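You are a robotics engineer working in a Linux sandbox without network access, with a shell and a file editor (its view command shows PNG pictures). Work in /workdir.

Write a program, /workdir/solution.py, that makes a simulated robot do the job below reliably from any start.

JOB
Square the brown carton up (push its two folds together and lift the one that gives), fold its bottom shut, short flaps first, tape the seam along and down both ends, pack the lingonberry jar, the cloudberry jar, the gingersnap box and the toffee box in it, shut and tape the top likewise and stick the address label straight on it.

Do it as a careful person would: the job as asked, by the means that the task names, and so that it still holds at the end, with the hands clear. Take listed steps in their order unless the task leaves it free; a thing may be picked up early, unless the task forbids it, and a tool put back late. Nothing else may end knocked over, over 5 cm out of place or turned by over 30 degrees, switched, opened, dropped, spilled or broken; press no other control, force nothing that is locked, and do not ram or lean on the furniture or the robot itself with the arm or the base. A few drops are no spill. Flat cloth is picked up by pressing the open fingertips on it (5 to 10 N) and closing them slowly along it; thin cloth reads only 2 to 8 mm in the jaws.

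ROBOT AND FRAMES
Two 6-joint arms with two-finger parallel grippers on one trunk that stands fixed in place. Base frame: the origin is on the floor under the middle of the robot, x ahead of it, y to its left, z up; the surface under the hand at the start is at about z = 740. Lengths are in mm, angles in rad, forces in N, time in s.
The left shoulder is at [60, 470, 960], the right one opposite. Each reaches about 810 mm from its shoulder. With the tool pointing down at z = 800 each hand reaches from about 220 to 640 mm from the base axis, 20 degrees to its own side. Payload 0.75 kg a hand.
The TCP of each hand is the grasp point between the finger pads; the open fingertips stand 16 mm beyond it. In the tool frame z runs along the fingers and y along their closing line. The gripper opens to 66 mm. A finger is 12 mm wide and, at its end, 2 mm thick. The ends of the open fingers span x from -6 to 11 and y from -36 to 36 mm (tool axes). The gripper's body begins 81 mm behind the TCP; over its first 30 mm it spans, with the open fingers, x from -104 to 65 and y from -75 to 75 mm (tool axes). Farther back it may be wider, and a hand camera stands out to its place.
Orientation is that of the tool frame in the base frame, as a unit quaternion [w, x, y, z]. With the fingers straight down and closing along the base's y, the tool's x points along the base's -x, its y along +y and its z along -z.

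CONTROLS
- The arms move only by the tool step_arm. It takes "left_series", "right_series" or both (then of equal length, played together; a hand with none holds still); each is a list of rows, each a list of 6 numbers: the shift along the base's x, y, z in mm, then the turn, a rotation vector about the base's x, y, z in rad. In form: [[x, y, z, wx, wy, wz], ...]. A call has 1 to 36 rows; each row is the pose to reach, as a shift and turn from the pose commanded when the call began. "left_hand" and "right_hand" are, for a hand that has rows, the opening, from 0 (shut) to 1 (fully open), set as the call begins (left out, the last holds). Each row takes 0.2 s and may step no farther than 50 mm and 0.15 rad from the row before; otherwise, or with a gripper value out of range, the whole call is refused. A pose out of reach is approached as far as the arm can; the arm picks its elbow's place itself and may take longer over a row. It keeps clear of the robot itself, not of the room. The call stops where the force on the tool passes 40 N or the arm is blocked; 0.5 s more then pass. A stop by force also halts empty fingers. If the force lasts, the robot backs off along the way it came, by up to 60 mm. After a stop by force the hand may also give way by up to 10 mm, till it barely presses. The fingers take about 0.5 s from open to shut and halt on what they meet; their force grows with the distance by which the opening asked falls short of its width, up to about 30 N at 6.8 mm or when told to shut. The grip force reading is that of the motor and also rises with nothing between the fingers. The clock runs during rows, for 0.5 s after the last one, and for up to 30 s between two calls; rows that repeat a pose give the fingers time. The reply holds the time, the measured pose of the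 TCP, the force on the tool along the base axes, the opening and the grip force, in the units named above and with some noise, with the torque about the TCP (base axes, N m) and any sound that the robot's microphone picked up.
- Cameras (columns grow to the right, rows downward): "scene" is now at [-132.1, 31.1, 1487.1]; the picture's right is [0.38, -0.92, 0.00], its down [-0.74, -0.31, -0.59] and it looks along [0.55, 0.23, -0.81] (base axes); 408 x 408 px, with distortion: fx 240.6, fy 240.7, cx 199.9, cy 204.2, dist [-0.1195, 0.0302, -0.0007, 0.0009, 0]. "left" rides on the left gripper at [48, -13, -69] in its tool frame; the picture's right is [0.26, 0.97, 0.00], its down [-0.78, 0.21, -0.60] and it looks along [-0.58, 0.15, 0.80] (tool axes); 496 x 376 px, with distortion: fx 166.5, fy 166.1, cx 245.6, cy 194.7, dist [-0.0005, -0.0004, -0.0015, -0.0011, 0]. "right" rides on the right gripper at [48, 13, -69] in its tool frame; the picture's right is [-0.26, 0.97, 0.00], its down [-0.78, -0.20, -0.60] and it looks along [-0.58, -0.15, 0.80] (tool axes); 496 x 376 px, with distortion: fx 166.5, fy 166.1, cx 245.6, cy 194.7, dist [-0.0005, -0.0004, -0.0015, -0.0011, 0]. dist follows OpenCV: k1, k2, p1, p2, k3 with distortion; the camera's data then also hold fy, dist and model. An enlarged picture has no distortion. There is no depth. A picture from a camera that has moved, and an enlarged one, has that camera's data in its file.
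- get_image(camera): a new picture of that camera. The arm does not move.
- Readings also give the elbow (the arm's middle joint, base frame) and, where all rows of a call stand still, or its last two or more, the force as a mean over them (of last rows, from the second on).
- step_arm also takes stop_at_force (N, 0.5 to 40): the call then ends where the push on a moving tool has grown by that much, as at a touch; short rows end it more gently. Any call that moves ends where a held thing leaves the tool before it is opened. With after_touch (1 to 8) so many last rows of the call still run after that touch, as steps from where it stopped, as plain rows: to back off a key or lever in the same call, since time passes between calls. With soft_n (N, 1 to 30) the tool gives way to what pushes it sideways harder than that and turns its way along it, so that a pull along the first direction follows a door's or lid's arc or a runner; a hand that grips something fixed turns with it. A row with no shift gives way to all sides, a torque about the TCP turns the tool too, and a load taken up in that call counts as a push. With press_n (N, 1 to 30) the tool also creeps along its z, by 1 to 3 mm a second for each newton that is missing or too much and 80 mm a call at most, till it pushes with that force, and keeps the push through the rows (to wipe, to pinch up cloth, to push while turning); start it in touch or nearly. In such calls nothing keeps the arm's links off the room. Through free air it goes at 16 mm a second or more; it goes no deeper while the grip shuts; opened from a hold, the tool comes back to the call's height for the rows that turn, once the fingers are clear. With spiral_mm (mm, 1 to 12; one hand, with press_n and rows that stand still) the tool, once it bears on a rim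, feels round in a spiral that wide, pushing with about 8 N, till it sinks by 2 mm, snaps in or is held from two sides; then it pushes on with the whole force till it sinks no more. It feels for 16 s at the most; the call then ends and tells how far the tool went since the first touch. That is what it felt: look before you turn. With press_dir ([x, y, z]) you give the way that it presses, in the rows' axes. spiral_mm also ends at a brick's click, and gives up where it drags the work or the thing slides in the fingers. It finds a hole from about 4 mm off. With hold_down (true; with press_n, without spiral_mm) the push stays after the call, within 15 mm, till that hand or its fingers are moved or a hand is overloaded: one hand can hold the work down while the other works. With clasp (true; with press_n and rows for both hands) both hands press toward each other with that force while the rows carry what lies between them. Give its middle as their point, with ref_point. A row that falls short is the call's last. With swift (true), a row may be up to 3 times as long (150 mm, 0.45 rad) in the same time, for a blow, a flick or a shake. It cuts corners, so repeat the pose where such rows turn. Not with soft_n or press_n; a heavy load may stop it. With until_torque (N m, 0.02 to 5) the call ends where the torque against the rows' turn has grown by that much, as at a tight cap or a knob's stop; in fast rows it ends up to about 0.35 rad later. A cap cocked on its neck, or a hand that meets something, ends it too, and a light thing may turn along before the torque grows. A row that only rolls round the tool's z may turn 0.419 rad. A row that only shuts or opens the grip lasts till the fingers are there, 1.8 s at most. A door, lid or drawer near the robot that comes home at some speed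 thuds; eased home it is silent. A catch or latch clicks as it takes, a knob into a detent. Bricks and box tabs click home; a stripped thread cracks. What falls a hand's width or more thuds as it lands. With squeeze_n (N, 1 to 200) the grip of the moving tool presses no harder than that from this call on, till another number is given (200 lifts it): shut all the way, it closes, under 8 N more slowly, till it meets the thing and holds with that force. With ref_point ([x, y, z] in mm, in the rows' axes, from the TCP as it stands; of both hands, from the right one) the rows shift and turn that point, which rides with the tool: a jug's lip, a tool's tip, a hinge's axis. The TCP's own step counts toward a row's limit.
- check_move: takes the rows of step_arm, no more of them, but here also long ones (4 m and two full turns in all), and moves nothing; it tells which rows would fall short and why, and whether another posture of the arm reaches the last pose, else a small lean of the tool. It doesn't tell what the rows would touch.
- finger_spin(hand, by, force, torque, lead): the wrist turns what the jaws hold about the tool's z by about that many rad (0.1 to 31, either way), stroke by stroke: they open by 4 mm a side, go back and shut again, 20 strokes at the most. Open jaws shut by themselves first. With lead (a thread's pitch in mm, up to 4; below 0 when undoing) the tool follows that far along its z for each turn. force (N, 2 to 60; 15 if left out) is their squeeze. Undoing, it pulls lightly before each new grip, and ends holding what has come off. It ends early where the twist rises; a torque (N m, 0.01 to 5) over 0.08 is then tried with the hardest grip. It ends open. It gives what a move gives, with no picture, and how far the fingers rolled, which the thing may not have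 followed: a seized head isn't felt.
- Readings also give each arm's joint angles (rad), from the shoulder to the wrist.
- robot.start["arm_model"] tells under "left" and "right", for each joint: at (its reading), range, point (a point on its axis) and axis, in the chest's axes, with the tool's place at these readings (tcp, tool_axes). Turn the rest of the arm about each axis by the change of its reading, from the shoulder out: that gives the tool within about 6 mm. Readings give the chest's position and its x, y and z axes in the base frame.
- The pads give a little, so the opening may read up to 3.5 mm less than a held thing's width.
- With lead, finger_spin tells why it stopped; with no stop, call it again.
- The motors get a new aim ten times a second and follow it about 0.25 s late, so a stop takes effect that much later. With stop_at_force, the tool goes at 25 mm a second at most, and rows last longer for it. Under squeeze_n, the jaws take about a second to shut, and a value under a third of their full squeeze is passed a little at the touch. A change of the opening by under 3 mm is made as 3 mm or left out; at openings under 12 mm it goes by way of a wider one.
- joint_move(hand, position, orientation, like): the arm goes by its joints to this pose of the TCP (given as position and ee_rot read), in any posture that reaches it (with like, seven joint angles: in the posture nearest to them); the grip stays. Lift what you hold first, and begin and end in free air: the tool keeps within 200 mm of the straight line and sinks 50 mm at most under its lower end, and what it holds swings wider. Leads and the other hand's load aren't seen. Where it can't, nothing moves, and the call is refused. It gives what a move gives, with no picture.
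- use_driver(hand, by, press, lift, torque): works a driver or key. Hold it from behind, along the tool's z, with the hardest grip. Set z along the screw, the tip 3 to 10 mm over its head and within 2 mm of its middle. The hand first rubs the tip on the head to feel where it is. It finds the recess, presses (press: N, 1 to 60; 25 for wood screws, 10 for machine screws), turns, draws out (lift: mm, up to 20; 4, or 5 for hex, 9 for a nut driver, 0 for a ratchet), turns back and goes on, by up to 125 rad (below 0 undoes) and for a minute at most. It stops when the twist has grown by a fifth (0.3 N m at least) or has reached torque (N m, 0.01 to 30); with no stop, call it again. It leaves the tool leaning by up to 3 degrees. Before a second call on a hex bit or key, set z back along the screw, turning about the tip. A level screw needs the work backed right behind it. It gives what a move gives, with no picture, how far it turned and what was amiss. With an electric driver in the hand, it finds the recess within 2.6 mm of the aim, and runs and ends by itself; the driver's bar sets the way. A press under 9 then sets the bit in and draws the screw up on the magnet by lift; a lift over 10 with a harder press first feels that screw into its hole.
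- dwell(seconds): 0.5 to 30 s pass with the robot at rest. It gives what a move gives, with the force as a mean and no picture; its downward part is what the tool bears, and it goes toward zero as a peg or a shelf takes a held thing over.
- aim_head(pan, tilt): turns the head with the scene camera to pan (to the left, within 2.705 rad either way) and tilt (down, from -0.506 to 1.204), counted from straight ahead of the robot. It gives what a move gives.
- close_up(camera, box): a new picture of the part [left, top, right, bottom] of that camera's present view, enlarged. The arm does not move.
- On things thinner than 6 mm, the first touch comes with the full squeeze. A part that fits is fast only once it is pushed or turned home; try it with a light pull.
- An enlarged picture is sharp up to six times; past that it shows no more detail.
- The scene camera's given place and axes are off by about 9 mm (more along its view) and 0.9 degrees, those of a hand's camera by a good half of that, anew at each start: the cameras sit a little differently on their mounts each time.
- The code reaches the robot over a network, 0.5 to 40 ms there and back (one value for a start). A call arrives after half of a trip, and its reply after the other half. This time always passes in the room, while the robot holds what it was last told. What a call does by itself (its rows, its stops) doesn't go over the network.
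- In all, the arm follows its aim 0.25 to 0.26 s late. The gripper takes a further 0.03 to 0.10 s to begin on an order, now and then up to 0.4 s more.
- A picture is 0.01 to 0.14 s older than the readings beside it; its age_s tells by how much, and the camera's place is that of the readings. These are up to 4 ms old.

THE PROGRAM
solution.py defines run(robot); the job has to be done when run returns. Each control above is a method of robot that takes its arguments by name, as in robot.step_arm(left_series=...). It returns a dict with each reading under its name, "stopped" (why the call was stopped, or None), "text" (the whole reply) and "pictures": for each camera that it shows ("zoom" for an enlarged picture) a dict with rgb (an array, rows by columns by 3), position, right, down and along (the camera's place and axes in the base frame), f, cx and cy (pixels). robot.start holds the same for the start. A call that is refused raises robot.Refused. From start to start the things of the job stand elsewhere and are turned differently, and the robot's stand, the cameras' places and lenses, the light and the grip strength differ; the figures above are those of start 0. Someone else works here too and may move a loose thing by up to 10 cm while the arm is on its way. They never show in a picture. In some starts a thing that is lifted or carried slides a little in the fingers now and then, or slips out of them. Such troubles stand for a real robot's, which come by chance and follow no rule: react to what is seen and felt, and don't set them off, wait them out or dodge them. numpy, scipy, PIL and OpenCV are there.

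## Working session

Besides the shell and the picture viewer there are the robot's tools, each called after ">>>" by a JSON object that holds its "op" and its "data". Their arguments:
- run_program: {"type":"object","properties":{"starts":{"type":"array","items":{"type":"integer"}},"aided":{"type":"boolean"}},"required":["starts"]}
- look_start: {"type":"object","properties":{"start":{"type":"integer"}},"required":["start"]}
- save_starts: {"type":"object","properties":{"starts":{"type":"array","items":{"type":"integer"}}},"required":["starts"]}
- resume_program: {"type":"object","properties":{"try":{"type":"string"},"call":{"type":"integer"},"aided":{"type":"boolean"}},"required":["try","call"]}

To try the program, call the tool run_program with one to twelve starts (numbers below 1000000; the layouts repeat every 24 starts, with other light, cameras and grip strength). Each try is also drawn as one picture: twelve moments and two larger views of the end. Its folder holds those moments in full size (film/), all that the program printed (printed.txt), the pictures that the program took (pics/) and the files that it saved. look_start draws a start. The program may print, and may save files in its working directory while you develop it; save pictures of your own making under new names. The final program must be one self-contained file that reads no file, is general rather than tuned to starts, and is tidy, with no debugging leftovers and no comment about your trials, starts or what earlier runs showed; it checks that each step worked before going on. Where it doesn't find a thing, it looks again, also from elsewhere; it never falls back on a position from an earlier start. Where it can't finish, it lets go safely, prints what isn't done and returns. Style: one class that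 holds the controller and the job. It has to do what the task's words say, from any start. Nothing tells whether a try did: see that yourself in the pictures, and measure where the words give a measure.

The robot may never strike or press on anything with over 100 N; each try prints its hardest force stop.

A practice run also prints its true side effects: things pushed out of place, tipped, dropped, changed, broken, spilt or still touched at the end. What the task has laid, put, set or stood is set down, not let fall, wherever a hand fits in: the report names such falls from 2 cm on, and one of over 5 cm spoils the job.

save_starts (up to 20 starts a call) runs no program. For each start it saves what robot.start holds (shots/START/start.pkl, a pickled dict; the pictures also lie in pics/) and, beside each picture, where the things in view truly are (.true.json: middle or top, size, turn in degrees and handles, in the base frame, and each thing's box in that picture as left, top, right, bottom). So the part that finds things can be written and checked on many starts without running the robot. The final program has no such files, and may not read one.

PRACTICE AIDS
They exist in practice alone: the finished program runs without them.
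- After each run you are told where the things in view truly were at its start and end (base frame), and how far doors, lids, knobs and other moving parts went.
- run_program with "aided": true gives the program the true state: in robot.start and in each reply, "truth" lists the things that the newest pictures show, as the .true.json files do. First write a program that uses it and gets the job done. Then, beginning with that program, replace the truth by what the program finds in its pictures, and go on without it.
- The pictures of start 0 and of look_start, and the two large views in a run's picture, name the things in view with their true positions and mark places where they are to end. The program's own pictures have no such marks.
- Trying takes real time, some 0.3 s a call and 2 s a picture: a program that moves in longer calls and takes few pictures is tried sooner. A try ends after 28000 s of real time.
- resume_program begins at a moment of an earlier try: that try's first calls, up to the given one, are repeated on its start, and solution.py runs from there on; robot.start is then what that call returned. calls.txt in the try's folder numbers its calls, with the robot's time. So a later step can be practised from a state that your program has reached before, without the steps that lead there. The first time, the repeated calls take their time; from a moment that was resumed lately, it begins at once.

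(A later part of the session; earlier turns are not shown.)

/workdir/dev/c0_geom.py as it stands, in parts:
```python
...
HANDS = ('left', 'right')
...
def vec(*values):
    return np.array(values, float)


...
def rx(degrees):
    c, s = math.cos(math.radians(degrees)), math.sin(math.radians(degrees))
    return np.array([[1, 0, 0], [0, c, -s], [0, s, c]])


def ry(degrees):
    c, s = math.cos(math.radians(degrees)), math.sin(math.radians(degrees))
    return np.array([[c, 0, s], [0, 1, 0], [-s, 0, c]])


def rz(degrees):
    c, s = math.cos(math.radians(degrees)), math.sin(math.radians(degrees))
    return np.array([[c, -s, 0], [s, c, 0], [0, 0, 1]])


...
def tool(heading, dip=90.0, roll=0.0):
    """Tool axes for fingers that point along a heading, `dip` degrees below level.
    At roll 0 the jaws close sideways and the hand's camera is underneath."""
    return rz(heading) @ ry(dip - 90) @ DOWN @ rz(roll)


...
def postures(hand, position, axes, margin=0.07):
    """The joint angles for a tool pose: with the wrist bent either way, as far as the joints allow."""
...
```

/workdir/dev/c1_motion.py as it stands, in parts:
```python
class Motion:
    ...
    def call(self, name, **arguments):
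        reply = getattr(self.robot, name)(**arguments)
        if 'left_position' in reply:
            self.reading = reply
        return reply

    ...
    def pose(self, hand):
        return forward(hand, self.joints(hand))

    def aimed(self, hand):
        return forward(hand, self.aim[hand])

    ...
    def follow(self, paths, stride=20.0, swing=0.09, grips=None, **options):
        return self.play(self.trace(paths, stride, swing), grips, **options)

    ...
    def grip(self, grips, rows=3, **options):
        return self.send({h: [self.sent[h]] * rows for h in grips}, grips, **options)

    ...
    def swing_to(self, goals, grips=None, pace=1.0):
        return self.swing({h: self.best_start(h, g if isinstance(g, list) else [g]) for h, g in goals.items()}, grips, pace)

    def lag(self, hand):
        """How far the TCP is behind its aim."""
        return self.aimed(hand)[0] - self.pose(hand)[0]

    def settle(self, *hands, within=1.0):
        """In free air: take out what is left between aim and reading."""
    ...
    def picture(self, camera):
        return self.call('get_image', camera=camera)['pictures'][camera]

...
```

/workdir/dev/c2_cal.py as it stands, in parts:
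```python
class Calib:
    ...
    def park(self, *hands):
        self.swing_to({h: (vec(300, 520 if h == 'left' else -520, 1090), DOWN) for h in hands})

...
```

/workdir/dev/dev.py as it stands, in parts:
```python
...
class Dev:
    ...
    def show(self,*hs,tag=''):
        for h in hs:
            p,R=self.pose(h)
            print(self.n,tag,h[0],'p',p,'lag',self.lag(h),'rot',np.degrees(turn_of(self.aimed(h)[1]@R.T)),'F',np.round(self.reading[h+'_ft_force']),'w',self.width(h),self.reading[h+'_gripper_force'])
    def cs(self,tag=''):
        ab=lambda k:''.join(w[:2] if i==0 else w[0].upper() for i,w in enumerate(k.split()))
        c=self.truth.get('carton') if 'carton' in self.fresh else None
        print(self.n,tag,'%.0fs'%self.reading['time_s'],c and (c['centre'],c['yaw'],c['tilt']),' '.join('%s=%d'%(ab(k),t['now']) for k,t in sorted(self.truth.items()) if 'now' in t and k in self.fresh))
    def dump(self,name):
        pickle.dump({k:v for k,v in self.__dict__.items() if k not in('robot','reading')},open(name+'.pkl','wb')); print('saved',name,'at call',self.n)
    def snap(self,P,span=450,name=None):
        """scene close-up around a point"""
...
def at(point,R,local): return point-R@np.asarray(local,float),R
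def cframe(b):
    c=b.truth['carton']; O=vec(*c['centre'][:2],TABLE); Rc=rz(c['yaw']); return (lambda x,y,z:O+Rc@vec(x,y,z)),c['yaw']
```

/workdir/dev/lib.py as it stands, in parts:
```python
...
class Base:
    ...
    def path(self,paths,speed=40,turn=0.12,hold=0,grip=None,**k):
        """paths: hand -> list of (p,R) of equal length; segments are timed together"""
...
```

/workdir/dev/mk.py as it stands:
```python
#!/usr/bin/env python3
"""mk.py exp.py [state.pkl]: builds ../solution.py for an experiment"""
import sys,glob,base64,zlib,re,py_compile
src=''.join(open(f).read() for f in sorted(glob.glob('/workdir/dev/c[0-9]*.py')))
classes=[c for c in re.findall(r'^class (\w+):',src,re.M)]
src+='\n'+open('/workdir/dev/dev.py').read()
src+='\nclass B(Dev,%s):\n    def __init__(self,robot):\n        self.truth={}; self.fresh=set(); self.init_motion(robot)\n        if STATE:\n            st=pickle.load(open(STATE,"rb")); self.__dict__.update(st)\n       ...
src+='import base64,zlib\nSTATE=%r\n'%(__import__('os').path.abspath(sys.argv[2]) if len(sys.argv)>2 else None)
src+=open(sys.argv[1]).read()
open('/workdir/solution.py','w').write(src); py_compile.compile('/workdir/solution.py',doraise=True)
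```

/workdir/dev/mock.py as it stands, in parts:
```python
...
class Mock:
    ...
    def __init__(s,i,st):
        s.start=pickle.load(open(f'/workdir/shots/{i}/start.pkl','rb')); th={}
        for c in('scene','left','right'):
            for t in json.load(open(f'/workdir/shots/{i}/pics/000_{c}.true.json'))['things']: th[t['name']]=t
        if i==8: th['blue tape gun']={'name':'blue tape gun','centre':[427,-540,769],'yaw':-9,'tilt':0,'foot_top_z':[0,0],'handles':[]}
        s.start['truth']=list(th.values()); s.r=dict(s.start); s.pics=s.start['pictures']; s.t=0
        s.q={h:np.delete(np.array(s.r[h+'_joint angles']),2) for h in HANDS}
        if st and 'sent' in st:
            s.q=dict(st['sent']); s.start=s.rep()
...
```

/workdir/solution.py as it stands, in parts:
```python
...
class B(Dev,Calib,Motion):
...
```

View /workdir/pics/m.png

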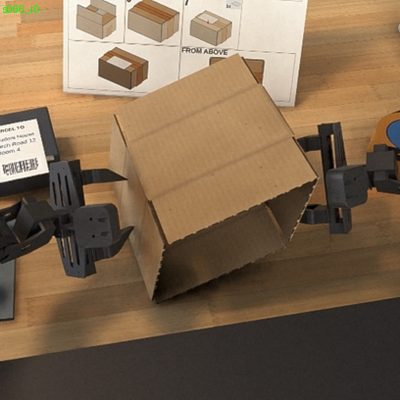

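```bash
cd /workdir/dev; cat > e16.py <<'E'
def run(robot):
    b=B(robot)
    def P(L): return {h:[x[h] for x in L] for h in HANDS}
    def up(d,z): return {h:(p+vec(0,0,z),R) for h,(p,R) in d.items()}
    def st(tag):
        b.picture('scene'); c=b.truth['carton']; print(b.n,tag,c['centre'],c['yaw'],c['tilt'],'t',b.truth['left wall']['now'],'lag',b.lag('left'),b.lag('right'),'d %.1f'%np.linalg.norm(b.pose('left')[0]-b.pose('right')[0]))
    b.follow({h:[(b.aimed(h)[0]+vec(0,0,60),b.aimed(h)[1])] for h in HANDS})
    for name,a,az,w,ds in (('flat20',20,0,66,8),('closed',20,0,0,8),('a10az90',10,45,66,8)):
        b.picture('scene'); W,yaw=cframe(b); Y=rz(yaw); t=math.radians(b.truth['left wall']['now'])
        C0=W(70*math.cos(t),0,4+70*math.sin(t)); u=vec(math.cos(t),0,math.sin(t))
        def hands(gap,z=0):
            return {h:at(C0+Y@(vec(s*(103.5+gap),0,z)+u*(s*ds+10)),Y@rx(az)@tool(0 if s<0 else 180,a),(-6,0,16)) for h,s in (('left',-1),('right',1))}
        print(name)
        b.swing_to(P([hands(25,20)]),{'left':w,'right':w}); b.follow(P([hands(8)])); b.settle(*HANDS); st('pre')
        for g in (-3,-7,-11):
            b.follow(P([hands(g)]),stride=4); st(g)
            if b.truth['carton']['tilt']>6: break
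        else:
            b.follow(P([hands(g,25)]),stride=6); st('up'); b.call('dwell',seconds=5); st('5s'); b.snap(C0,560,name)
            b.follow(P([hands(g)]),stride=6); st('down')
        b.picture('left'); b.picture('right')
        b.follow(P([hands(25)]),stride=6); st('rel')
E
python3 mk.py e16.py sq24.pkl
```

```text
(no output)
```

>>> {"op": "resume_program", "data": {"try": "024_start8", "call": 47, "aided": true}}

```text
start 8: the program crashed; ended at 102 s after 33 calls; force stops 1, the hardest at 62 N; side effects: none; picture: runs/027_start8/film.png
truly, at the start (base frame, mm): brown carton middle [442.0, -133.0, 742.0], turned -89.0 degrees; lingonberry jar middle [321.0, 153.0, 781.0], turned 87.0 degrees; brown carton inside top [398.0, -134.0, 813.0], turned -89.0 degrees; cloudberry jar middle [327.0, 263.0, 781.0], turned 87.0 degrees; gingersnap box middle [408.0, 148.0, 768.0], turned 87.0 degrees; toffee box middle [414.0, 258.0, 765.0], turned 87.0 degrees; address label middle [518.0, 76.0, 815.0], turned -84.0 degrees; preserve board middle [366.0, 206.0, 744.0], turned 87.0 degrees; label feeder middle [544.0, 79.0, 777.0], turned -84.0 degrees; brown carton left bottom flap middle [360.0, -105.0, 748.0], turned to 0.0 degrees (shut 90.0, open 0.0); brown carton front bottom flap middle [356.0, -135.0, 742.0], turned to 0.0 degrees (shut 90.0, open 0.0); brown carton back bottom flap middle [359.0, -275.0, 751.0], turned to 0.0 degrees (shut 90.0, open 0.0); brown carton left wall middle [442.0, -103.0, 748.0], turned to 2.0 degrees (shut 90.0, open 0.0); brown carton back wall middle [445.0, -273.0, 751.0], turned to 178.0 degrees (shut 90.0, open 0.0); brown carton left top flap middle [524.0, -102.0, 748.0],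 turned to 0.0 degrees (shut 90.0, open 0.0); brown carton front top flap middle [529.0, -132.0, 742.0], turned to 0.0 degrees (shut 90.0, open 0.0)
truly, at the end (base frame, mm): brown carton middle [390.0, -159.0, 742.0], turned -89.0 degrees; lingonberry jar middle [321.0, 153.0, 781.0], turned 87.0 degrees; cloudberry jar middle [327.0, 263.0, 781.0], turned 87.0 degrees; gingersnap box middle [408.0, 148.0, 768.0], turned 87.0 degrees; toffee box middle [414.0, 258.0, 765.0], turned 87.0 degrees; address label middle [604.0, 108.0, 815.0], turned -80.0 degrees; brown carton left wall middle [388.0, -76.0, 812.0], turned to 74.0 degrees (shut 90.0, open 0.0); brown carton left bottom flap middle [306.0, -78.0, 812.0], turned to 0.0 degrees (shut 90.0, open 0.0); brown carton left top flap middle [471.0, -75.0, 812.0], turned to 0.0 degrees (shut 90.0, open 0.0); brown carton right wall middle [391.0, -280.0, 811.0], turned to 74.0 degrees (shut 90.0, open 0.0); brown carton right bottom flap middle [309.0, -281.0, 810.0], turned to 0.0 degrees (shut 90.0, open 0.0); brown carton right top flap middle [474.0, -279.0, 810.0], turned to -0.0 degrees (shut 90.0, open 0.0); brown carton front bottom flap middle [303.0, -160.0, 742.0], turned to 0.1 degrees (shut 90.0, open 0.0); brown carton front top flap middle [476.0, -158.0, 742.0], turned to 0.2 degrees (shut 90.0, open 0.0); brown carton back wall middle [390.0, -197.0, 880.0], turned to 106.0 degrees (shut 90.0, open 0.0); brown carton back bottom flap middle [304.0, -199.0, 880.0], turned to 0.0 degrees (shut 90.0, open 0.0)
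truly, parts that move: brown carton left bottom flap turns from 90 (shut) to 0 (open) degrees: 0 at the start, 0 to 0 on the way, 0 at the end; brown carton front bottom flap turns from 90 (shut) to 0 (open) degrees: 0 at the start, 0 to 0.1 on the way, 0.1 at the end; brown carton back bottom flap turns from 90 (shut) to 0 (open) degrees: 0 at the start, 0 to 0 on the way, 0 at the end; brown carton left wall turns from 90 (shut) to 0 (open) degrees: 2 at the start, 2 to 86.4 on the way, 74 at the end; brown carton back wall turns from 90 (shut) to 0 (open) degrees: 178 at the start, 93.6 to 178 on the way, 106 at the end; brown carton left top flap turns from 90 (shut) to 0 (open) degrees: 0 at the start, 0 to 0 on the way, 0 at the end; brown carton front top flap turns from 90 (shut) to 0 (open) degrees: 0 at the start, 0 to 0.2 on the way, 0.2 at the end; brown carton right wall turns from 90 (shut) to 0 (open) degrees: 86.4 at the start, 71.9 to 86.4 on the way, 74 at the end
flat20
55 pre [390.0, -168.0, 742.0] -88.0 0 t 86.4 lag [-1.4 -0.9 -0.5] [ 0.4  0.1 -0.9] d 259.6
57 -3 [391.0, -168.0, 742.0] -88.0 0 t 84.1 lag [-2.4 -2.4  0.4] [-0.5  2.5 -0.7] d 241.6
59 -7 [391.0, -174.0, 760.0] -88.0 10 t 78.1 lag [-4.3 -4.3  1.3] [-0.7  4.   0.1] d 237.0
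63 rel [391.0, -158.0, 742.0] -88.0 0 t 76.4 lag [-1.3 -1.1  1.9] [ 0.1 -0.4 -1. ] d 293.4
closed
70 pre [391.0, -158.0, 742.0] -88.0 0 t 76.4 lag [-2.   0.6 -2.9] [-0.6  0.2  1. ] d 260.7
72 -3 [389.0, -161.0, 745.0] -89.0 2 t 73.3 lag [-2.7 -1.  -1.8] [-0.6  1.5  1.8] d 241.7
74 -7 [389.0, -170.0, 756.0] -90.0 8 t 72.1 lag [-3.8 -1.3 -1.2] [-1.4  2.5  1.9] d 235.0
78 rel [390.0, -159.0, 742.0] -89.0 0 t 74.0 lag [ 0.5 -0.2  3.3] [ 1.1 -0.4  1.4] d 295.2
a10az90
STOP 80 stopped in row 9 (right hand): the force on the tool passed its limit at 62 N (the readings are from after the stop); the commanded pose is now the measured one
Traceback (most recent call last):
  File "solution.py", line 570, in run
    b.swing_to(P([hands(25,20)]),{'left':w,'right':w}); b.follow(P([hands(8)])); b.settle(*HANDS); st('pre')
                                                        ~~~~~~~~^^^^^^^^^^^^^^^
  File "solution.py", line 282, in follow
    return self.play(self.trace(paths, stride, swing), grips, **options)
                     ~~~~~~~~~~^^^^^^^^^^^^^^^^^^^^^^
  File "solution.py", line 275, in trace
    raise Failed(f'the {h} hand cannot reach {np.round(goal[h][0])}')
<run_path>.Failed: the right hand cannot reach [ 395. -311.  826.]
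```

```bash
cd /workdir; cat $(ls -d runs/* | tail -1)/printed.txt | head -12; python3 dev/mont.py L 3 480 's0*.png' 'pics/0[5-9]*_right.png'
```

```text
flat20
55 pre [390.0, -168.0, 742.0] -88.0 0 t 86.4 lag [-1.4 -0.9 -0.5] [ 0.4  0.1 -0.9] d 259.6
57 -3 [391.0, -168.0, 742.0] -88.0 0 t 84.1 lag [-2.4 -2.4  0.4] [-0.5  2.5 -0.7] d 241.6
59 -7 [391.0, -174.0, 760.0] -88.0 10 t 78.1 lag [-4.3 -4.3  1.3] [-0.7  4.   0.1] d 237.0
63 rel [391.0, -158.0, 742.0] -88.0 0 t 76.4 lag [-1.3 -1.1  1.9] [ 0.1 -0.4 -1. ] d 293.4
closed
70 pre [391.0, -158.0, 742.0] -88.0 0 t 76.4 lag [-2.   0.6 -2.9] [-0.6  0.2  1. ] d 260.7
72 -3 [389.0, -161.0, 745.0] -89.0 2 t 73.3 lag [-2.7 -1.  -1.8] [-0.6  1.5  1.8] d 241.7
74 -7 [389.0, -170.0, 756.0] -90.0 8 t 72.1 lag [-3.8 -1.3 -1.2] [-1.4  2.5  1.9] d 235.0
78 rel [390.0, -159.0, 742.0] -89.0 0 t 74.0 lag [ 0.5 -0.2  3.3] [ 1.1 -0.4  1.4] d 295.2
a10az90
STOP 80 stopped in row 9 (right hand): the force on the tool passed its limit at 62 N (the readings are from after the stop); the commanded pose is now the measured one
(960, 363) 2
```

View /workdir/pics/m.png

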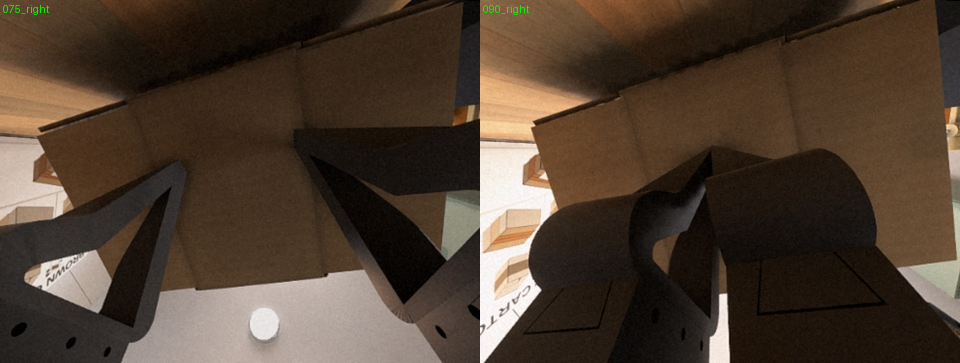

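```bash
cd /workdir/dev; cat e9.py | head -20; cat > e17.py <<'E'
def run(robot):
    b=B(robot); b.picture('scene'); W,yaw=cframe(b)
    L=lambda z:at(W(-60,0,z),tool(yaw,62),(11,0,16))
    b.follow({h:[(b.aimed(h)[0]+vec(0,0,60),b.aimed(h)[1])] for h in HANDS})
    b.swing_to({'left':L(100),'right':at(W(130,0,100),tool(yaw+180,85),(11,0,16))},{'left':66,'right':66})
    b.follow({'left':[L(20)]}); b.follow({'left':[L(-8)]},stride=5); b.show('left')
    for dip,roll,loc in ((89,0,(11,0,16)),(70,0,(11,0,16)),(40,0,(11,0,16)),(112,0,(-6,0,16))):
        R=tool(yaw+180,dip,roll); P=lambda y,z:at(W(110,y,z),R,loc)
        b.follow({'right':[P(0,40)]})
        for z in (20,3,-2):
            b.follow({'right':[P(-20,20),P(-20,z)]},stride=5); o=[]
            for y in (20,-20):
                b.follow({'right':[P(y,z)]},stride=4); o.append((b.lag('right'),np.array(b.reading['right_ft_force'])))
            b.picture('scene')
            print(dip,z,'dlag',o[0][0]-o[1][0],'dF',o[0][1]-o[1][1],'mean lag',(o[0][0]+o[1][0])/2,'F',(o[0][1]+o[1][1])/2,b.truth['carton']['centre'],b.truth['carton']['yaw'])
        b.follow({'right':[P(0,40)]})
E
python3 mk.py e17.py drag16.pkl
```

```text
def run(robot):
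    b=B(robot); b.picture('scene')
    W,yaw=cframe(b)
    L=lambda x,z,dip:at(W(x,0,z),tool(yaw,dip),(9,0,15))
    def Rr(x,z,dip): return at(W(x,0,z),tool(yaw+180,dip,90),(0,-33*sg,15))
    sg=1 if tool(yaw+180,35,90)[2,1]>0 else -1
    def arc(t,s,dip,dx,i=0):
        c,n=math.cos(math.radians(t)),math.sin(math.radians(t))
        return Rr(dx+100+(140-s)*c+(4-i)*n,4+(140-s)*n-(4-i)*c,dip)
    b.swing_to({'left':L(-125,120,70),'right':Rr(262,120,72)},{'left':66,'right':66})
    b.follow({'left':[L(-122,15,70)],'right':[Rr(256,15,72)]}); b.settle(*HANDS)
    b.follow({'left':[L(-122,2.5,70),L(-112,2.5,70)],'right':[Rr(254,1.5,72),Rr(235,1.5,72)]},stride=6); b.show(*HANDS)
    b.follow({'right':[Rr(233,20,72)]},stride=4); b.show(*HANDS); b.picture('scene'); b.cs()
    for k in range(1,7):
        b.follow({'right':[Rr(233-2*k,20,72)],'left':[L(-112+2*k,2.5,70)]},stride=4); b.show(*HANDS); b.picture('scene'); b.cs()
        if b.truth['left wall']['now']>4: break
    b.snap(W(70,0,50),520,'a'); b.cs()
    dx=lambda t:50*(1-math.cos(math.radians(t)))
    for t0,t1 in ((12,30),(30,50),(50,90)):
        T=np.linspace(t0,t1,5)
```

>>> {"op": "resume_program", "data": {"try": "016_start8", "call": 9, "aided": true}}

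```text
start 8: the program crashed; ended at 21 s after 4 calls; force stops 0; side effects: none; picture: runs/028_start8/film.png
truly, at the start (base frame, mm): brown carton middle [442.0, -133.0, 742.0], turned -89.0 degrees; lingonberry jar middle [321.0, 153.0, 781.0], turned 87.0 degrees; brown carton inside top [398.0, -134.0, 813.0], turned -89.0 degrees; cloudberry jar middle [327.0, 263.0, 781.0], turned 87.0 degrees; gingersnap box middle [408.0, 148.0, 768.0], turned 87.0 degrees; toffee box middle [414.0, 258.0, 765.0], turned 87.0 degrees; address label middle [518.0, 76.0, 815.0], turned -84.0 degrees; preserve board middle [366.0, 206.0, 744.0], turned 87.0 degrees; label feeder middle [544.0, 79.0, 777.0], turned -84.0 degrees; brown carton left bottom flap middle [360.0, -105.0, 748.0], turned to 0.0 degrees (shut 90.0, open 0.0); brown carton front bottom flap middle [356.0, -135.0, 742.0], turned to 0.0 degrees (shut 90.0, open 0.0); brown carton back bottom flap middle [359.0, -275.0, 751.0], turned to 0.0 degrees (shut 90.0, open 0.0); brown carton left wall middle [442.0, -103.0, 748.0], turned to 2.0 degrees (shut 90.0, open 0.0); brown carton back wall middle [445.0, -273.0, 751.0], turned to 178.0 degrees (shut 90.0, open 0.0); brown carton left top flap middle [524.0, -102.0, 748.0], turned to 0.0 degrees (shut 90.0, open 0.0); brown carton front top flap middle [529.0, -132.0, 742.0], turned to 0.0 degrees (shut 90.0, open 0.0)
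truly, at the end (base frame, mm): brown carton middle [395.0, -168.0, 742.0], turned -88.0 degrees; lingonberry jar middle [321.0, 153.0, 781.0], turned 87.0 degrees; brown carton inside top [350.0, -170.0, 813.0], turned -88.0 degrees; cloudberry jar middle [327.0, 263.0, 781.0], turned 87.0 degrees; gingersnap box middle [408.0, 148.0, 768.0], turned 87.0 degrees; toffee box middle [414.0, 258.0, 765.0], turned 87.0 degrees; address label middle [518.0, 76.0, 815.0], turned -84.0 degrees; brown carton left wall middle [394.0, -138.0, 748.0], turned to 2.0 degrees (shut 90.0, open 0.0); brown carton left bottom flap middle [312.0, -141.0, 748.0], turned to 0.0 degrees (shut 90.0, open 0.0); brown carton left top flap middle [477.0, -136.0, 748.0], turned to 0.0 degrees (shut 90.0, open 0.0); brown carton front bottom flap middle [309.0, -171.0, 742.0], turned to 0.1 degrees (shut 90.0, open 0.0); brown carton back wall middle [399.0, -308.0, 751.0], turned to 178.0 degrees (shut 90.0, open 0.0); brown carton front top flap middle [481.0, -166.0, 742.0], turned to 0.1 degrees (shut 90.0, open 0.0); brown carton back bottom flap middle [312.0, -311.0, 751.0], turned to 0.0 degrees (shut 90.0, open 0.0); brown carton back top flap middle [485.0, -306.0, 751.0], turned to 0.0 degrees (shut 90.0, open 0.0); label feeder middle [544.0, 79.0, 777.0], turned -84.0 degrees
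truly, parts that move: brown carton left bottom flap turns from 90 (shut) to 0 (open) degrees: 0 at the start, 0 to 0 on the way, 0 at the end; brown carton front bottom flap turns from 90 (shut) to 0 (open) degrees: 0 at the start, 0 to 0.1 on the way, 0.1 at the end; brown carton back bottom flap turns from 90 (shut) to 0 (open) degrees: 0 at the start, 0 to 0 on the way, 0 at the end; brown carton left wall turns from 90 (shut) to 0 (open) degrees: 2 at the start, 2 to 2 on the way, 2 at the end; brown carton back wall turns from 90 (shut) to 0 (open) degrees: 178 at the start, 178 to 178 on the way, 178 at the end; brown carton left top flap turns from 90 (shut) to 0 (open) degrees: 0 at the start, 0 to 0 on the way, 0 at the end; brown carton front top flap turns from 90 (shut) to 0 (open) degrees: 0 at the start, 0 to 0.1 on the way, 0.1 at the end; brown carton back top flap turns from 90 (shut) to 0 (open) degrees: 0 at the start, 0 to 0 on the way, 0 at the end
Traceback (most recent call last):
  File "solution.py", line 562, in run
    b.follow({'left':[L(20)]}); b.follow({'left':[L(-8)]},stride=5); b.show('left')
                                ~~~~~~~~^^^^^^^^^^^^^^^^^^^^^^^^^^^
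  File "solution.py", line 282, in follow
    return self.play(self.trace(paths, stride, swing), grips, **options)
                     ~~~~~~~~~~^^^^^^^^^^^^^^^^^^^^^^
  File "solution.py", line 275, in trace
    raise Failed(f'the {h} hand cannot reach {np.round(goal[h][0])}')
<run_path>.Failed: the left hand cannot reach [ 393. -110.  751.]
```

```bash
cd /workdir/dev; python3 - <<'E'
s=open('mock.py').read()
s=s.replace("        s.start['truth']=list(th.values())","        if st and st.get('truth'): th.update({t['name']:t for t in st['truth'].values()})\n        s.start['truth']=list(th.values())")
open('mock.py','w').write(s)
E
sed -i 's/W(-60,0,z),tool(yaw,62)/W(-80,0,z),tool(yaw,50)/' e17.py; python3 mk.py e17.py drag16.pkl; python3 mock.py 8
```

```text
mock ok, 104 s
```

>>> {"op": "resume_program", "data": {"try": "016_start8", "call": 9, "aided": true}}

```text
start 8: the program ran to its end; ended at 119 s after 61 calls; force stops 1, the hardest at 40 N; side effects: parcel left bottom is still touched; picture: runs/029_start8/film.png
truly, at the start (base frame, mm): brown carton middle [442.0, -133.0, 742.0], turned -89.0 degrees; lingonberry jar middle [321.0, 153.0, 781.0], turned 87.0 degrees; brown carton inside top [398.0, -134.0, 813.0], turned -89.0 degrees; cloudberry jar middle [327.0, 263.0, 781.0], turned 87.0 degrees; gingersnap box middle [408.0, 148.0, 768.0], turned 87.0 degrees; toffee box middle [414.0, 258.0, 765.0], turned 87.0 degrees; address label middle [518.0, 76.0, 815.0], turned -84.0 degrees; preserve board middle [366.0, 206.0, 744.0], turned 87.0 degrees; label feeder middle [544.0, 79.0, 777.0], turned -84.0 degrees; brown carton left bottom flap middle [360.0, -105.0, 748.0], turned to 0.0 degrees (shut 90.0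, open 0.0); brown carton front bottom flap middle [356.0, -135.0, 742.0], turned to 0.0 degrees (shut 90.0, open 0.0); brown carton back bottom flap middle [359.0, -275.0, 751.0], turned to 0.0 degrees (shut 90.0, open 0.0); brown carton left wall middle [442.0, -103.0, 748.0], turned to 2.0 degrees (shut 90.0, open 0.0); brown carton back wall middle [445.0, -273.0, 751.0], turned to 178.0 degrees (shut 90.0, open 0.0); brown carton left top flap middle [524.0, -102.0, 748.0], turned to 0.0 degrees (shut 90.0, open 0.0); brown carton front top flap middle [529.0, -132.0, 742.0], turned to 0.0 degrees (shut 90.0, open 0.0)
truly, at the end (base frame, mm): brown carton middle [430.0, -170.0, 742.0], turned -83.0 degrees; lingonberry jar middle [321.0, 153.0, 781.0], turned 87.0 degrees; brown carton inside top [386.0, -176.0, 813.0], turned -83.0 degrees; cloudberry jar middle [327.0, 263.0, 781.0], turned 87.0 degrees; gingersnap box middle [408.0, 148.0, 768.0], turned 87.0 degrees; toffee box middle [414.0, 258.0, 765.0], turned 87.0 degrees; address label middle [518.0, 76.0, 815.0], turned -84.0 degrees; brown carton left wall middle [426.0, -140.0, 748.0], turned to 2.0 degrees (shut 90.0, open 0.0); brown carton back bottom flap middle [361.0, -320.0, 750.0], turned to 0.5 degrees (shut 90.0, open 0.0); brown carton left bottom flap middle [345.0, -150.0, 748.0], turned to 0.0 degrees (shut 90.0, open 0.0); brown carton back wall middle [447.0, -309.0, 751.0], turned to 178.0 degrees (shut 90.0, open 0.0); brown carton front bottom flap middle [344.0, -181.0, 742.0], turned to 0.2 degrees (shut 90.0, open 0.0); brown carton left top flap middle [508.0, -130.0, 748.0], turned to 0.0 degrees (shut 90.0, open 0.0); brown carton front top flap middle [516.0, -160.0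, 742.0], turned to 0.1 degrees (shut 90.0, open 0.0); brown carton back top flap middle [533.0, -299.0, 751.0], turned to -0.0 degrees (shut 90.0, open 0.0); label feeder middle [544.0, 79.0, 777.0], turned -84.0 degrees
truly, parts that move: brown carton left bottom flap turns from 90 (shut) to 0 (open) degrees: 0 at the start, 0 to 0 on the way, 0 at the end; brown carton front bottom flap turns from 90 (shut) to 0 (open) degrees: 0 at the start, 0 to 0.2 on the way, 0.2 at the end; brown carton back bottom flap turns from 90 (shut) to 0 (open) degrees: 0 at the start, 0 to 0.7 on the way, 0.5 at the end; brown carton left wall turns from 90 (shut) to 0 (open) degrees: 2 at the start, 2 to 2 on the way, 2 at the end; brown carton back wall turns from 90 (shut) to 0 (open) degrees: 178 at the start, 178 to 178 on the way, 178 at the end; brown carton left top flap turns from 90 (shut) to 0 (open) degrees: 0 at the start, 0 to 0 on the way, 0 at the end; brown carton front top flap turns from 90 (shut) to 0 (open) degrees: 0 at the start, 0 to 0.1 on the way, 0.1 at the end; brown carton back top flap turns from 90 (shut) to 0 (open) degrees: 0 at the start, 0 to 0 on the way, -0 at the end
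14  l p [394.9 -92.1 766.8] lag [ -2.8   5.9 -15.4] rot [ 1.3  0.5 -0. ] F [-7. 13. 16.] w 65.9 0.0
89 20 dlag [-0.1 -1.8 -1.2] dF [-23.3 -10.3   8.3] mean lag [-0.1  1.5  2. ] F [-0.3  0.4 -1.4] [399.0, -175.0, 742.0] -88.0
89 3 dlag [15.3 -2.6  1.6] dF [-42.  -14.2  18.6] mean lag [ -5.   -3.7 -10.4] F [-4.9 -1.6 16.2] [406.0, -173.0, 742.0] -86.0
STOP 24 stopped in row 9 (right hand): the force on the tool passed its limit at 40 N (the readings are from after the stop); the commanded pose is now the measured one
89 -2 dlag [ 9.8 -1.7  0.4] dF [-33.6 -10.8  15.1] mean lag [ -7.5  -5.2 -15.9] F [-1.5 -0.2 12.6] [398.0, -173.0, 742.0] -88.0
70 20 dlag [ 0.7  0.1 -1.4] dF [-23.4  -6.6   9.7] mean lag [-3.  -2.  -5.5] F [-0.2  0.4 -2.1] [396.0, -175.0, 742.0] -88.0
70 3 dlag [ 7.3 -0.8  0.2] dF [-30.1  -6.4  13.7] mean lag [-5.  -3.3 -9.7] F [-1.5 -0.6  5.5] [401.0, -173.0, 742.0] -87.0
70 -2 dlag [10.7 -4.3  1.1] dF [-33.1  -5.1  17.8] mean lag [ -6.8  -6.  -14.5] F [-1.5 -0.1 10.9] [407.0, -166.0, 742.0] -84.0
40 20 dlag [ 0.7 -0.4 -1.3] dF [-20.9   0.9  13.5] mean lag [-3.4 -1.9 -5.2] F [ 0.1  0.1 -2.2] [402.0, -168.0, 742.0] -84.0
40 3 dlag [ 3.7 -0.6 -0.2] dF [-22.7   1.   16.1] mean lag [-4.  -3.  -8.3] F [-1.5 -0.4  2.4] [410.0, -165.0, 742.0] -79.0
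40 -2 dlag [ 5.6 -0.4  0.1] dF [-25.4  -0.2  17. ] mean lag [ -5.6  -3.9 -13. ] F [-3.5 -1.1  9.4] [411.0, -164.0, 742.0] -79.0
112 20 dlag [ 1.6 -0.9 -0.5] dF [-23.1 -15.8   8.5] mean lag [-3.2 -1.3 -5.8] F [ 0.1 -0.1 -1.3] [411.0, -164.0, 742.0] -79.0
112 3 dlag [ 3.8 -0.7 -0. ] dF [-25.5 -16.4  12.3] mean lag [-4.3 -1.7 -8.9] F [-0.1  0.1  2. ] [415.0, -166.0, 742.0] -79.0
112 -2 dlag [ 7.9 -1.9  0.7] dF [-31.5 -14.6  13. ] mean lag [ -6.   -4.  -13.5] F [-1.6  0.2  9. ] [431.0, -170.0, 742.0] -83.0
```

```bash
cd /workdir/dev; cat >> dev.py <<'E'
def cpose(b):
    """carton axes (x along the long walls, y toward the top flaps, z from front wall to back wall) and the front wall's centre"""
    T=b.truth; c=vec(*T['carton']['centre']); g=lambda k:vec(*T[k]['centre'])
    return c
def flaps(b,tag=''):
    b.picture('scene'); b.cs(tag)
E
cat > e18.py <<'E'
def run(robot):
    b=B(robot); b.picture('scene'); W,yaw=cframe(b); Y=rz(yaw); t=b.truth['left wall']['now']
    R0=Y@ry(90-t)@tool(90,42); G=vec(101.7+56/math.tan(math.radians(t)),-100,60); piv=vec(0,121,0)
    def P(r,lift=0): return W(*(piv+rx(-r)@(G-piv)+vec(-40*r/90,-230*r/90,lift))),Y@rx(-r)@Y.T@R0
    p0=P(0)[0]; seq=[P(r) for r in np.linspace(0,90,13)]
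    b.follow({h:[(b.aimed(h)[0]+vec(0,s*40,130),b.aimed(h)[1])] for h,s in zip(HANDS,(1,-1))})
    b.park('left')
    pre=[(p0-70*R0[:,2]+vec(0,0,90),R0),(p0-60*R0[:,2],R0),(p0-45*R0[:,2],R0)]
    b.swing_to({'right':pre+seq},{'right':30}); b.follow({'right':pre}); b.settle('right'); b.follow({'right':[P(0)]},stride=8); b.show('right')
    b.grip({'right':0}); b.show('right'); b.snap(W(0,0,80),560,'a'); b.cs()
    for i in (3,6,9,12):
        b.follow({'right':seq[i-2:i+1]},stride=15); b.show('right'); b.snap(W(0,0,80),560,'r%d'%i); b.cs()
    b.grip({'right':30}); p,R=b.aimed('right'); b.follow({'right':[(p-50*R[:,2],R),(p-50*R[:,2]+vec(0,0,50),R)]}); b.park('right'); b.snap(W(0,0,120),560,'z'); b.cs()
    for k,t in b.truth.items():
        if k in b.fresh and ('flap' in k): print(k,t.get('pivot'),t.get('axis'))
    b.dump('st')
E
python3 mk.py e18.py sq24.pkl; python3 mock.py 8
```

```text
Traceback (most recent call last):
  File "/workdir/dev/mock.py", line 46, in <module>
    with contextlib.redirect_stdout(o): g['run'](m)
                                        ~~~~~~~~^^^
  File "/workdir/solution.py", line 571, in run
    b.swing_to({'right':pre+seq},{'right':30}); b.follow({'right':pre}); b.settle('right'); b.follow({'right':[P(0)]},stride=8); b.show('right')
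    ~~~~~~~~~~^^^^^^^^^^^^^^^^^^^^^^^^^^^^^^^^
  File "/workdir/solution.py", line 318, in swing_to
    return self.swing({h: self.best_start(h, g if isinstance(g, list) else [g]) for h, g in goals.items()}, grips, pace)
                          ~~~~~~~~~~~~~~~^^^^^^^^^^^^^^^^^^^^^^^^^^^^^^^^^^^^^^
  File "/workdir/solution.py", line 314, in best_start
    raise Failed(f'the {hand} hand cannot reach {np.round(path[0][0])}')
<run_path>.Failed: the right hand cannot reach [ 242. -281.  937.]
```

```bash
cd /workdir/dev; cat > /tmp/t.py <<'E'
import sys; sys.path.insert(0,'/workdir/dev')
from c0_geom import *
np.set_printoptions(precision=0,suppress=True,linewidth=150)
Y=rz(-88); W=lambda x,y,z:vec(390,-168,740)+Y@vec(x,y,z)
for dip in (30,42):
  R0=Y@tool(90,dip); G=vec(105,-100,60); piv=vec(0,121,0)
  P=lambda r:(W(*(piv+rx(-r)@(G-piv)+vec(0*r/90,-230*r/90,0))),Y@rx(-r)@Y.T@R0)
  p0=P(0)[0]
  for p,R in [(p0-70*R0[:,2]+vec(0,0,90),R0),(p0-60*R0[:,2],R0)]+[P(r) for r in (0,15,30,45,60,75,90)]:
    print(dip,p,p-200*R[:,2],[np.degrees(q) for q in postures('right',p,R,-0.3)])
E
python3 /tmp/t.py
```

```text
30 [ 233. -279.  925.] [  60. -285. 1025.] [array([ 90., -10., 153., -72.,  65., 139.]), array([ 90., -10., 153., 108., -65., -41.])]
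30 [ 242. -278.  830.] [  69. -284.  930.] [array([ 87.,  18., 155., -90.,  60., 172.]), array([ 87.,  18., 155.,  90., -60.,  -8.])]
30 [ 294. -276.  800.] [ 121. -282.  900.] [array([  72.,   27.,  152., -109.,   60.,  178.]), array([ 72.,  27., 152.,  71., -60.,  -2.])]
30 [ 278. -277.  855.] [ 137. -282.  997.] [array([ 68.,  -0., 151., -83.,  41., 138.]), array([ 68.,  -0., 151.,  97., -41., -42.])]
30 [ 277. -277.  902.] [ 177. -281. 1076.] [array([ 58., -13., 142., -40.,  40.,  85.]), array([ 58., -13., 142., 140., -40., -95.])]
30 [ 286. -277.  939.] [ 234. -279. 1132.] [array([ 48., -13., 130., -13.,  54.,  53.]), array([  48.,  -13.,  130.,  167.,  -54., -127.])]
30 [ 303. -276.  961.] [ 303. -276. 1161.] [array([ 39.,  -6., 116.,  -0.,  70.,  37.]), array([  39.,   -6.,  116.,  180.,  -70., -143.])]
30 [ 324. -275.  969.] [ 376. -274. 1162.] [array([ 32.,   5., 103.,   7.,  85.,  28.]), array([  32.,    5.,  103., -173.,  -85., -152.])]
30 [ 345. -275.  961.] [ 445. -271. 1134.] [array([27., 18., 91., 13., 99., 24.]), array([  27.,   18.,   91., -167.,  -99., -156.])]
42 [ 242. -278.  937.] [  93. -283. 1071.] [array([ 80., -19., 149., -60.,  57., 116.]), array([ 80., -19., 149., 120., -57., -64.])]
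42 [ 249. -278.  840.] [ 101. -283.  974.] [array([ 78.,   5., 154., -85.,  46., 151.]), array([ 78.,   5., 154.,  95., -46., -29.])]
42 [ 294. -276.  800.] [ 145. -282.  934.] [array([  66.,   18.,  151., -106.,   44.,  165.]), array([ 66.,  18., 151.,  74., -44., -15.])]
42 [ 278. -277.  855.] [ 170. -281. 1023.] [array([ 60.,  -4., 147., -60.,  32., 109.]), array([ 60.,  -4., 147., 120., -32., -71.])]
42 [ 277. -277.  902.] [ 215. -279. 1093.] [array([ 51., -11., 136., -19.,  44.,  62.]), array([  51.,  -11.,  136.,  161.,  -44., -118.])]
42 [ 286. -277.  939.] [ 275. -277. 1138.] [array([ 42.,  -8., 123.,  -2.,  63.,  41.]), array([  42.,   -8.,  123.,  178.,  -63., -139.])]
42 [ 303. -276.  961.] [ 344. -275. 1157.] [array([ 34.,   1., 109.,   7.,  80.,  31.]), array([  34.,    1.,  109., -173.,  -80., -149.])]
42 [ 324. -275.  969.] [ 415. -272. 1147.] [array([29., 12., 96., 12., 96., 26.]), array([  29.,   12.,   96., -168.,  -96., -154.])]
42 [ 345. -275.  961.] [ 478. -270. 1110.] [array([ 26.,  25.,  84.,  17., 110.,  24.]), array([  26.,   25.,   84., -163., -110., -156.])]
```

```bash
cd /workdir/dev; sed -i 's/tool(90,42)/tool(90,48)/' e18.py; python3 mk.py e18.py sq24.pkl; python3 mock.py 8
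```

```text
-0.4  0.3  0. ] F [ 0. -1.  1.] w 0.0 0.1
63  24s ([390.0, -168.0, 742.0], -88.0, 0) baBF=0 baTF=0 baW=93 frBF=0 frTF=0 leBF=0 leTF=0 leW=86 riBF=0 riTF=0 riW=86
64  r p [ 314.3 -244.7  970.8] lag [-2.2 -1.2 -3.7] rot [-0.5  0.4  0. ] F [ 0. -1.  1.] w 0.0 0.1
65  25s ([390.0, -168.0, 742.0], -88.0, 0) baBF=0 baTF=0 baW=93 frBF=0 frTF=0 leBF=0 leTF=0 leW=86 riBF=0 riTF=0 riW=86
66  r p [ 345.4 -234.2  965.3] lag [-2.1 -0.7 -4.3] rot [-0.4  0.6  0.2] F [ 0. -1.  1.] w 0.0 0.1
67  27s ([390.0, -168.0, 742.0], -88.0, 0) baBF=0 baTF=0 baW=93 frBF=0 frTF=0 leBF=0 leTF=0 leW=86 riBF=0 riTF=0 riW=86
Traceback (most recent call last):
  File "/workdir/dev/mock.py", line 46, in <module>
    with contextlib.redirect_stdout(o): g['run'](m)
                                        ~~~~~~~~^^^
  File "/workdir/solution.py", line 575, in run
    b.grip({'right':30}); p,R=b.aimed('right'); b.follow({'right':[(p-50*R[:,2],R),(p-50*R[:,2]+vec(0,0,50),R)]}); b.park('right'); b.snap(W(0,0,120),560,'z'); b.cs()
                                                ~~~~~~~~^^^^^^^^^^^^^^^^^^^^^^^^^^^^^^^^^^^^^^^^^^^^^^^^^^^^^^^^^
  File "/workdir/solution.py", line 282, in follow
    return self.play(self.trace(paths, stride, swing), grips, **options)
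                     ~~~~~~~~~~^^^^^^^^^^^^^^^^^^^^^^
  File "/workdir/solution.py", line 275, in trace
    raise Failed(f'the {h} hand cannot reach {np.round(goal[h][0])}')
<run_path>.Failed: the right hand cannot reach [ 380. -236.  994.]
```

```bash
cd /workdir/dev; sed -i "s/b.follow({'right':\[(p-50\*R\[:,2\],R),(p-50\*R\[:,2\]+vec(0,0,50),R)\]})/b.follow({'right':[(p+vec(0,0,25),R),(p+vec(0,0,65),ry(-25)@R)]})/" e18.py; python3 mk.py e18.py sq24.pkl; python3 mock.py 8
```

```text
mock ok, 33 s
```

>>> {"op": "resume_program", "data": {"try": "024_start8", "call": 47, "aided": true}}

```text
start 8: the program ran to its end; ended at 111 s after 23 calls; force stops 0; side effects: none; picture: runs/030_start8/film.png
truly, at the start (base frame, mm): brown carton middle [442.0, -133.0, 742.0], turned -89.0 degrees; lingonberry jar middle [321.0, 153.0, 781.0], turned 87.0 degrees; brown carton inside top [398.0, -134.0, 813.0], turned -89.0 degrees; cloudberry jar middle [327.0, 263.0, 781.0], turned 87.0 degrees; gingersnap box middle [408.0, 148.0, 768.0], turned 87.0 degrees; toffee box middle [414.0, 258.0, 765.0], turned 87.0 degrees; address label middle [518.0, 76.0, 815.0], turned -84.0 degrees; preserve board middle [366.0, 206.0, 744.0], turned 87.0 degrees; label feeder middle [544.0, 79.0, 777.0], turned -84.0 degrees; brown carton left bottom flap middle [360.0, -105.0, 748.0], turned to 0.0 degrees (shut 90.0, open 0.0); brown carton front bottom flap middle [356.0, -135.0, 742.0], turned to 0.0 degrees (shut 90.0, open 0.0); brown carton back bottom flap middle [359.0, -275.0, 751.0], turned to 0.0 degrees (shut 90.0, open 0.0); brown carton left wall middle [442.0, -103.0, 748.0], turned to 2.0 degrees (shut 90.0, open 0.0); brown carton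 back wall middle [445.0, -273.0, 751.0], turned to 178.0 degrees (shut 90.0, open 0.0); brown carton left top flap middle [524.0, -102.0, 748.0], turned to 0.0 degrees (shut 90.0, open 0.0); brown carton front top flap middle [529.0, -132.0, 742.0], turned to 0.0 degrees (shut 90.0, open 0.0)
truly, at the end (base frame, mm): brown carton middle [344.0, -142.0, 861.0], turned -102.0 degrees; lingonberry jar middle [321.0, 153.0, 781.0], turned 87.0 degrees; brown carton inside top [414.0, -157.0, 906.0], turned -102.0 degrees; cloudberry jar middle [327.0, 263.0, 781.0], turned 87.0 degrees; gingersnap box middle [408.0, 148.0, 768.0], turned 87.0 degrees; toffee box middle [414.0, 258.0, 765.0], turned 87.0 degrees; address label middle [518.0, 76.0, 815.0], turned -84.0 degrees; brown carton right bottom flap middle [392.0, -257.0, 944.0], turned to 1.5 degrees (shut 90.0, open 0.0); blue tape gun middle [425.0, -547.0, 769.0], turned -11.0 degrees; brown carton right wall middle [392.0, -258.0, 861.0], turned to 88.5 degrees (shut 90.0, open 0.0); brown carton front bottom flap middle [343.0, -142.0, 948.0], turned to -1.4 degrees (shut 90.0, open 0.0); brown carton right top flap middle [392.0, -258.0, 779.0], turned to -0.0 degrees (shut 90.0, open 0.0); brown carton back bottom flap middle [483.0, -175.0, 948.0], turned to 1.3 degrees (shut 90.0, open 0.0)
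truly, parts that move: brown carton left bottom flap turns from 90 (shut) to 0 (open) degrees: 0 at the start, 0 to 0 on the way, 0 at the end; brown carton front bottom flap turns from 90 (shut) to 0 (open) degrees: 0 at the start, -1.4 to 0.1 on the way, -1.4 at the end; brown carton back bottom flap turns from 90 (shut) to 0 (open) degrees: 0 at the start, 0 to 1.3 on the way, 1.3 at the end; brown carton left wall turns from 90 (shut) to 0 (open) degrees: 2 at the start, 2 to 92.8 on the way, 88.5 at the end; brown carton back wall turns from 90 (shut) to 0 (open) degrees: 178 at the start, 87.2 to 178 on the way, 91.5 at the end; brown carton left top flap turns from 90 (shut) to 0 (open) degrees: 0 at the start, 0 to 0 on the way, 0 at the end; brown carton front top flap turns from 90 (shut) to 0 (open) degrees: 0 at the start, 0 to 12.7 on the way, 1.6 at the end; brown carton right wall turns from 90 (shut) to 0 (open) degrees: 86.4 at the start, 86.2 to 92.8 on the way, 88.5 at the end
56  r p [ 294.2 -277.   799.1] lag [-0.4  0.3  0.9] rot [ 0.1 -0.2  0.1] F [-5. -6.  6.] w 29.9 0.0
57  r p [ 294.5 -275.9  798.7] lag [-0.8 -0.8  1.3] rot [-0.  -0.2  0. ] F [-3. -6.  6.] w 2.2 32.5
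58  98s ([390.0, -168.0, 742.0], -88.0, 0) baBF=0 baTF=0 baW=93 frBF=0 frTF=0 leBF=0 leW=86 riBF=0 riTF=0 riW=86
59  r p [ 275.9 -267.7  877.2] lag [-0.2  0.4  2.8] rot [ 0.4 -0.  -0.2] F [-0.  0. -9.] w 2.2 32.9
60  100s ([347.0, -164.0, 784.0], -90.0, 22) baBF=0 baW=92 frBF=0 frTF=3 leBF=0 leW=87 riBF=-1 riTF=0 riW=87
61  r p [ 286.4 -257.7  938.3] lag [-1.2  0.8  0.4] rot [0.1 0.4 0.1] F [-8. -7. -3.] w 2.2 32.8
62  102s ([318.0, -155.0, 822.0], -90.0, 44) baBF=0 baW=92 frBF=0 frTF=4 leBF=0 leW=87 riBF=-1 riTF=0 riW=87
63  r p [ 312.8 -246.5  967.3] lag [-0.8  0.5 -0.2] rot [0.1 0.7 0.1] F [-10.  -6.  -2.] w 2.2 33.2
64  104s ([306.0, -145.0, 846.0], -92.0, 64) baBF=0 baW=91 frBF=0 frTF=6 leBF=0 leW=88 riBF=-1 riTF=0 riW=88
65  r p [ 344.7 -239.   967.8] lag [-1.4  4.1 -6.8] rot [ 0.1  0.7 -0. ] F [-13. -10.  11.] w 2.5 33.2
66  106s ([316.0, -142.0, 852.0], -93.0, 75) baBF=0 baW=87 frBF=0 frTF=12 leBF=0 leW=92 riBF=1 riTF=0 riW=92
70  111s ([344.0, -142.0, 861.0], -102.0, 90) baBF=1 frBF=-1 riBF=1 riTF=0 riW=88
front bottom flap [344.0, -142.0, 912.0] [0.21, 0.98, 0.0]
back bottom flap [483.0, -175.0, 912.0] [-0.21, -0.98, 0.0]
right bottom flap [392.0, -258.0, 908.0] [-0.97, 0.23, 0.0]
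right top flap [392.0, -258.0, 815.0] [0.97, -0.23, 0.0]
saved st at call 70
```

```bash
cd /workdir; python3 dev/mont.py L 3 400 's0*.png'
```

```text
(1200, 800) 6
```

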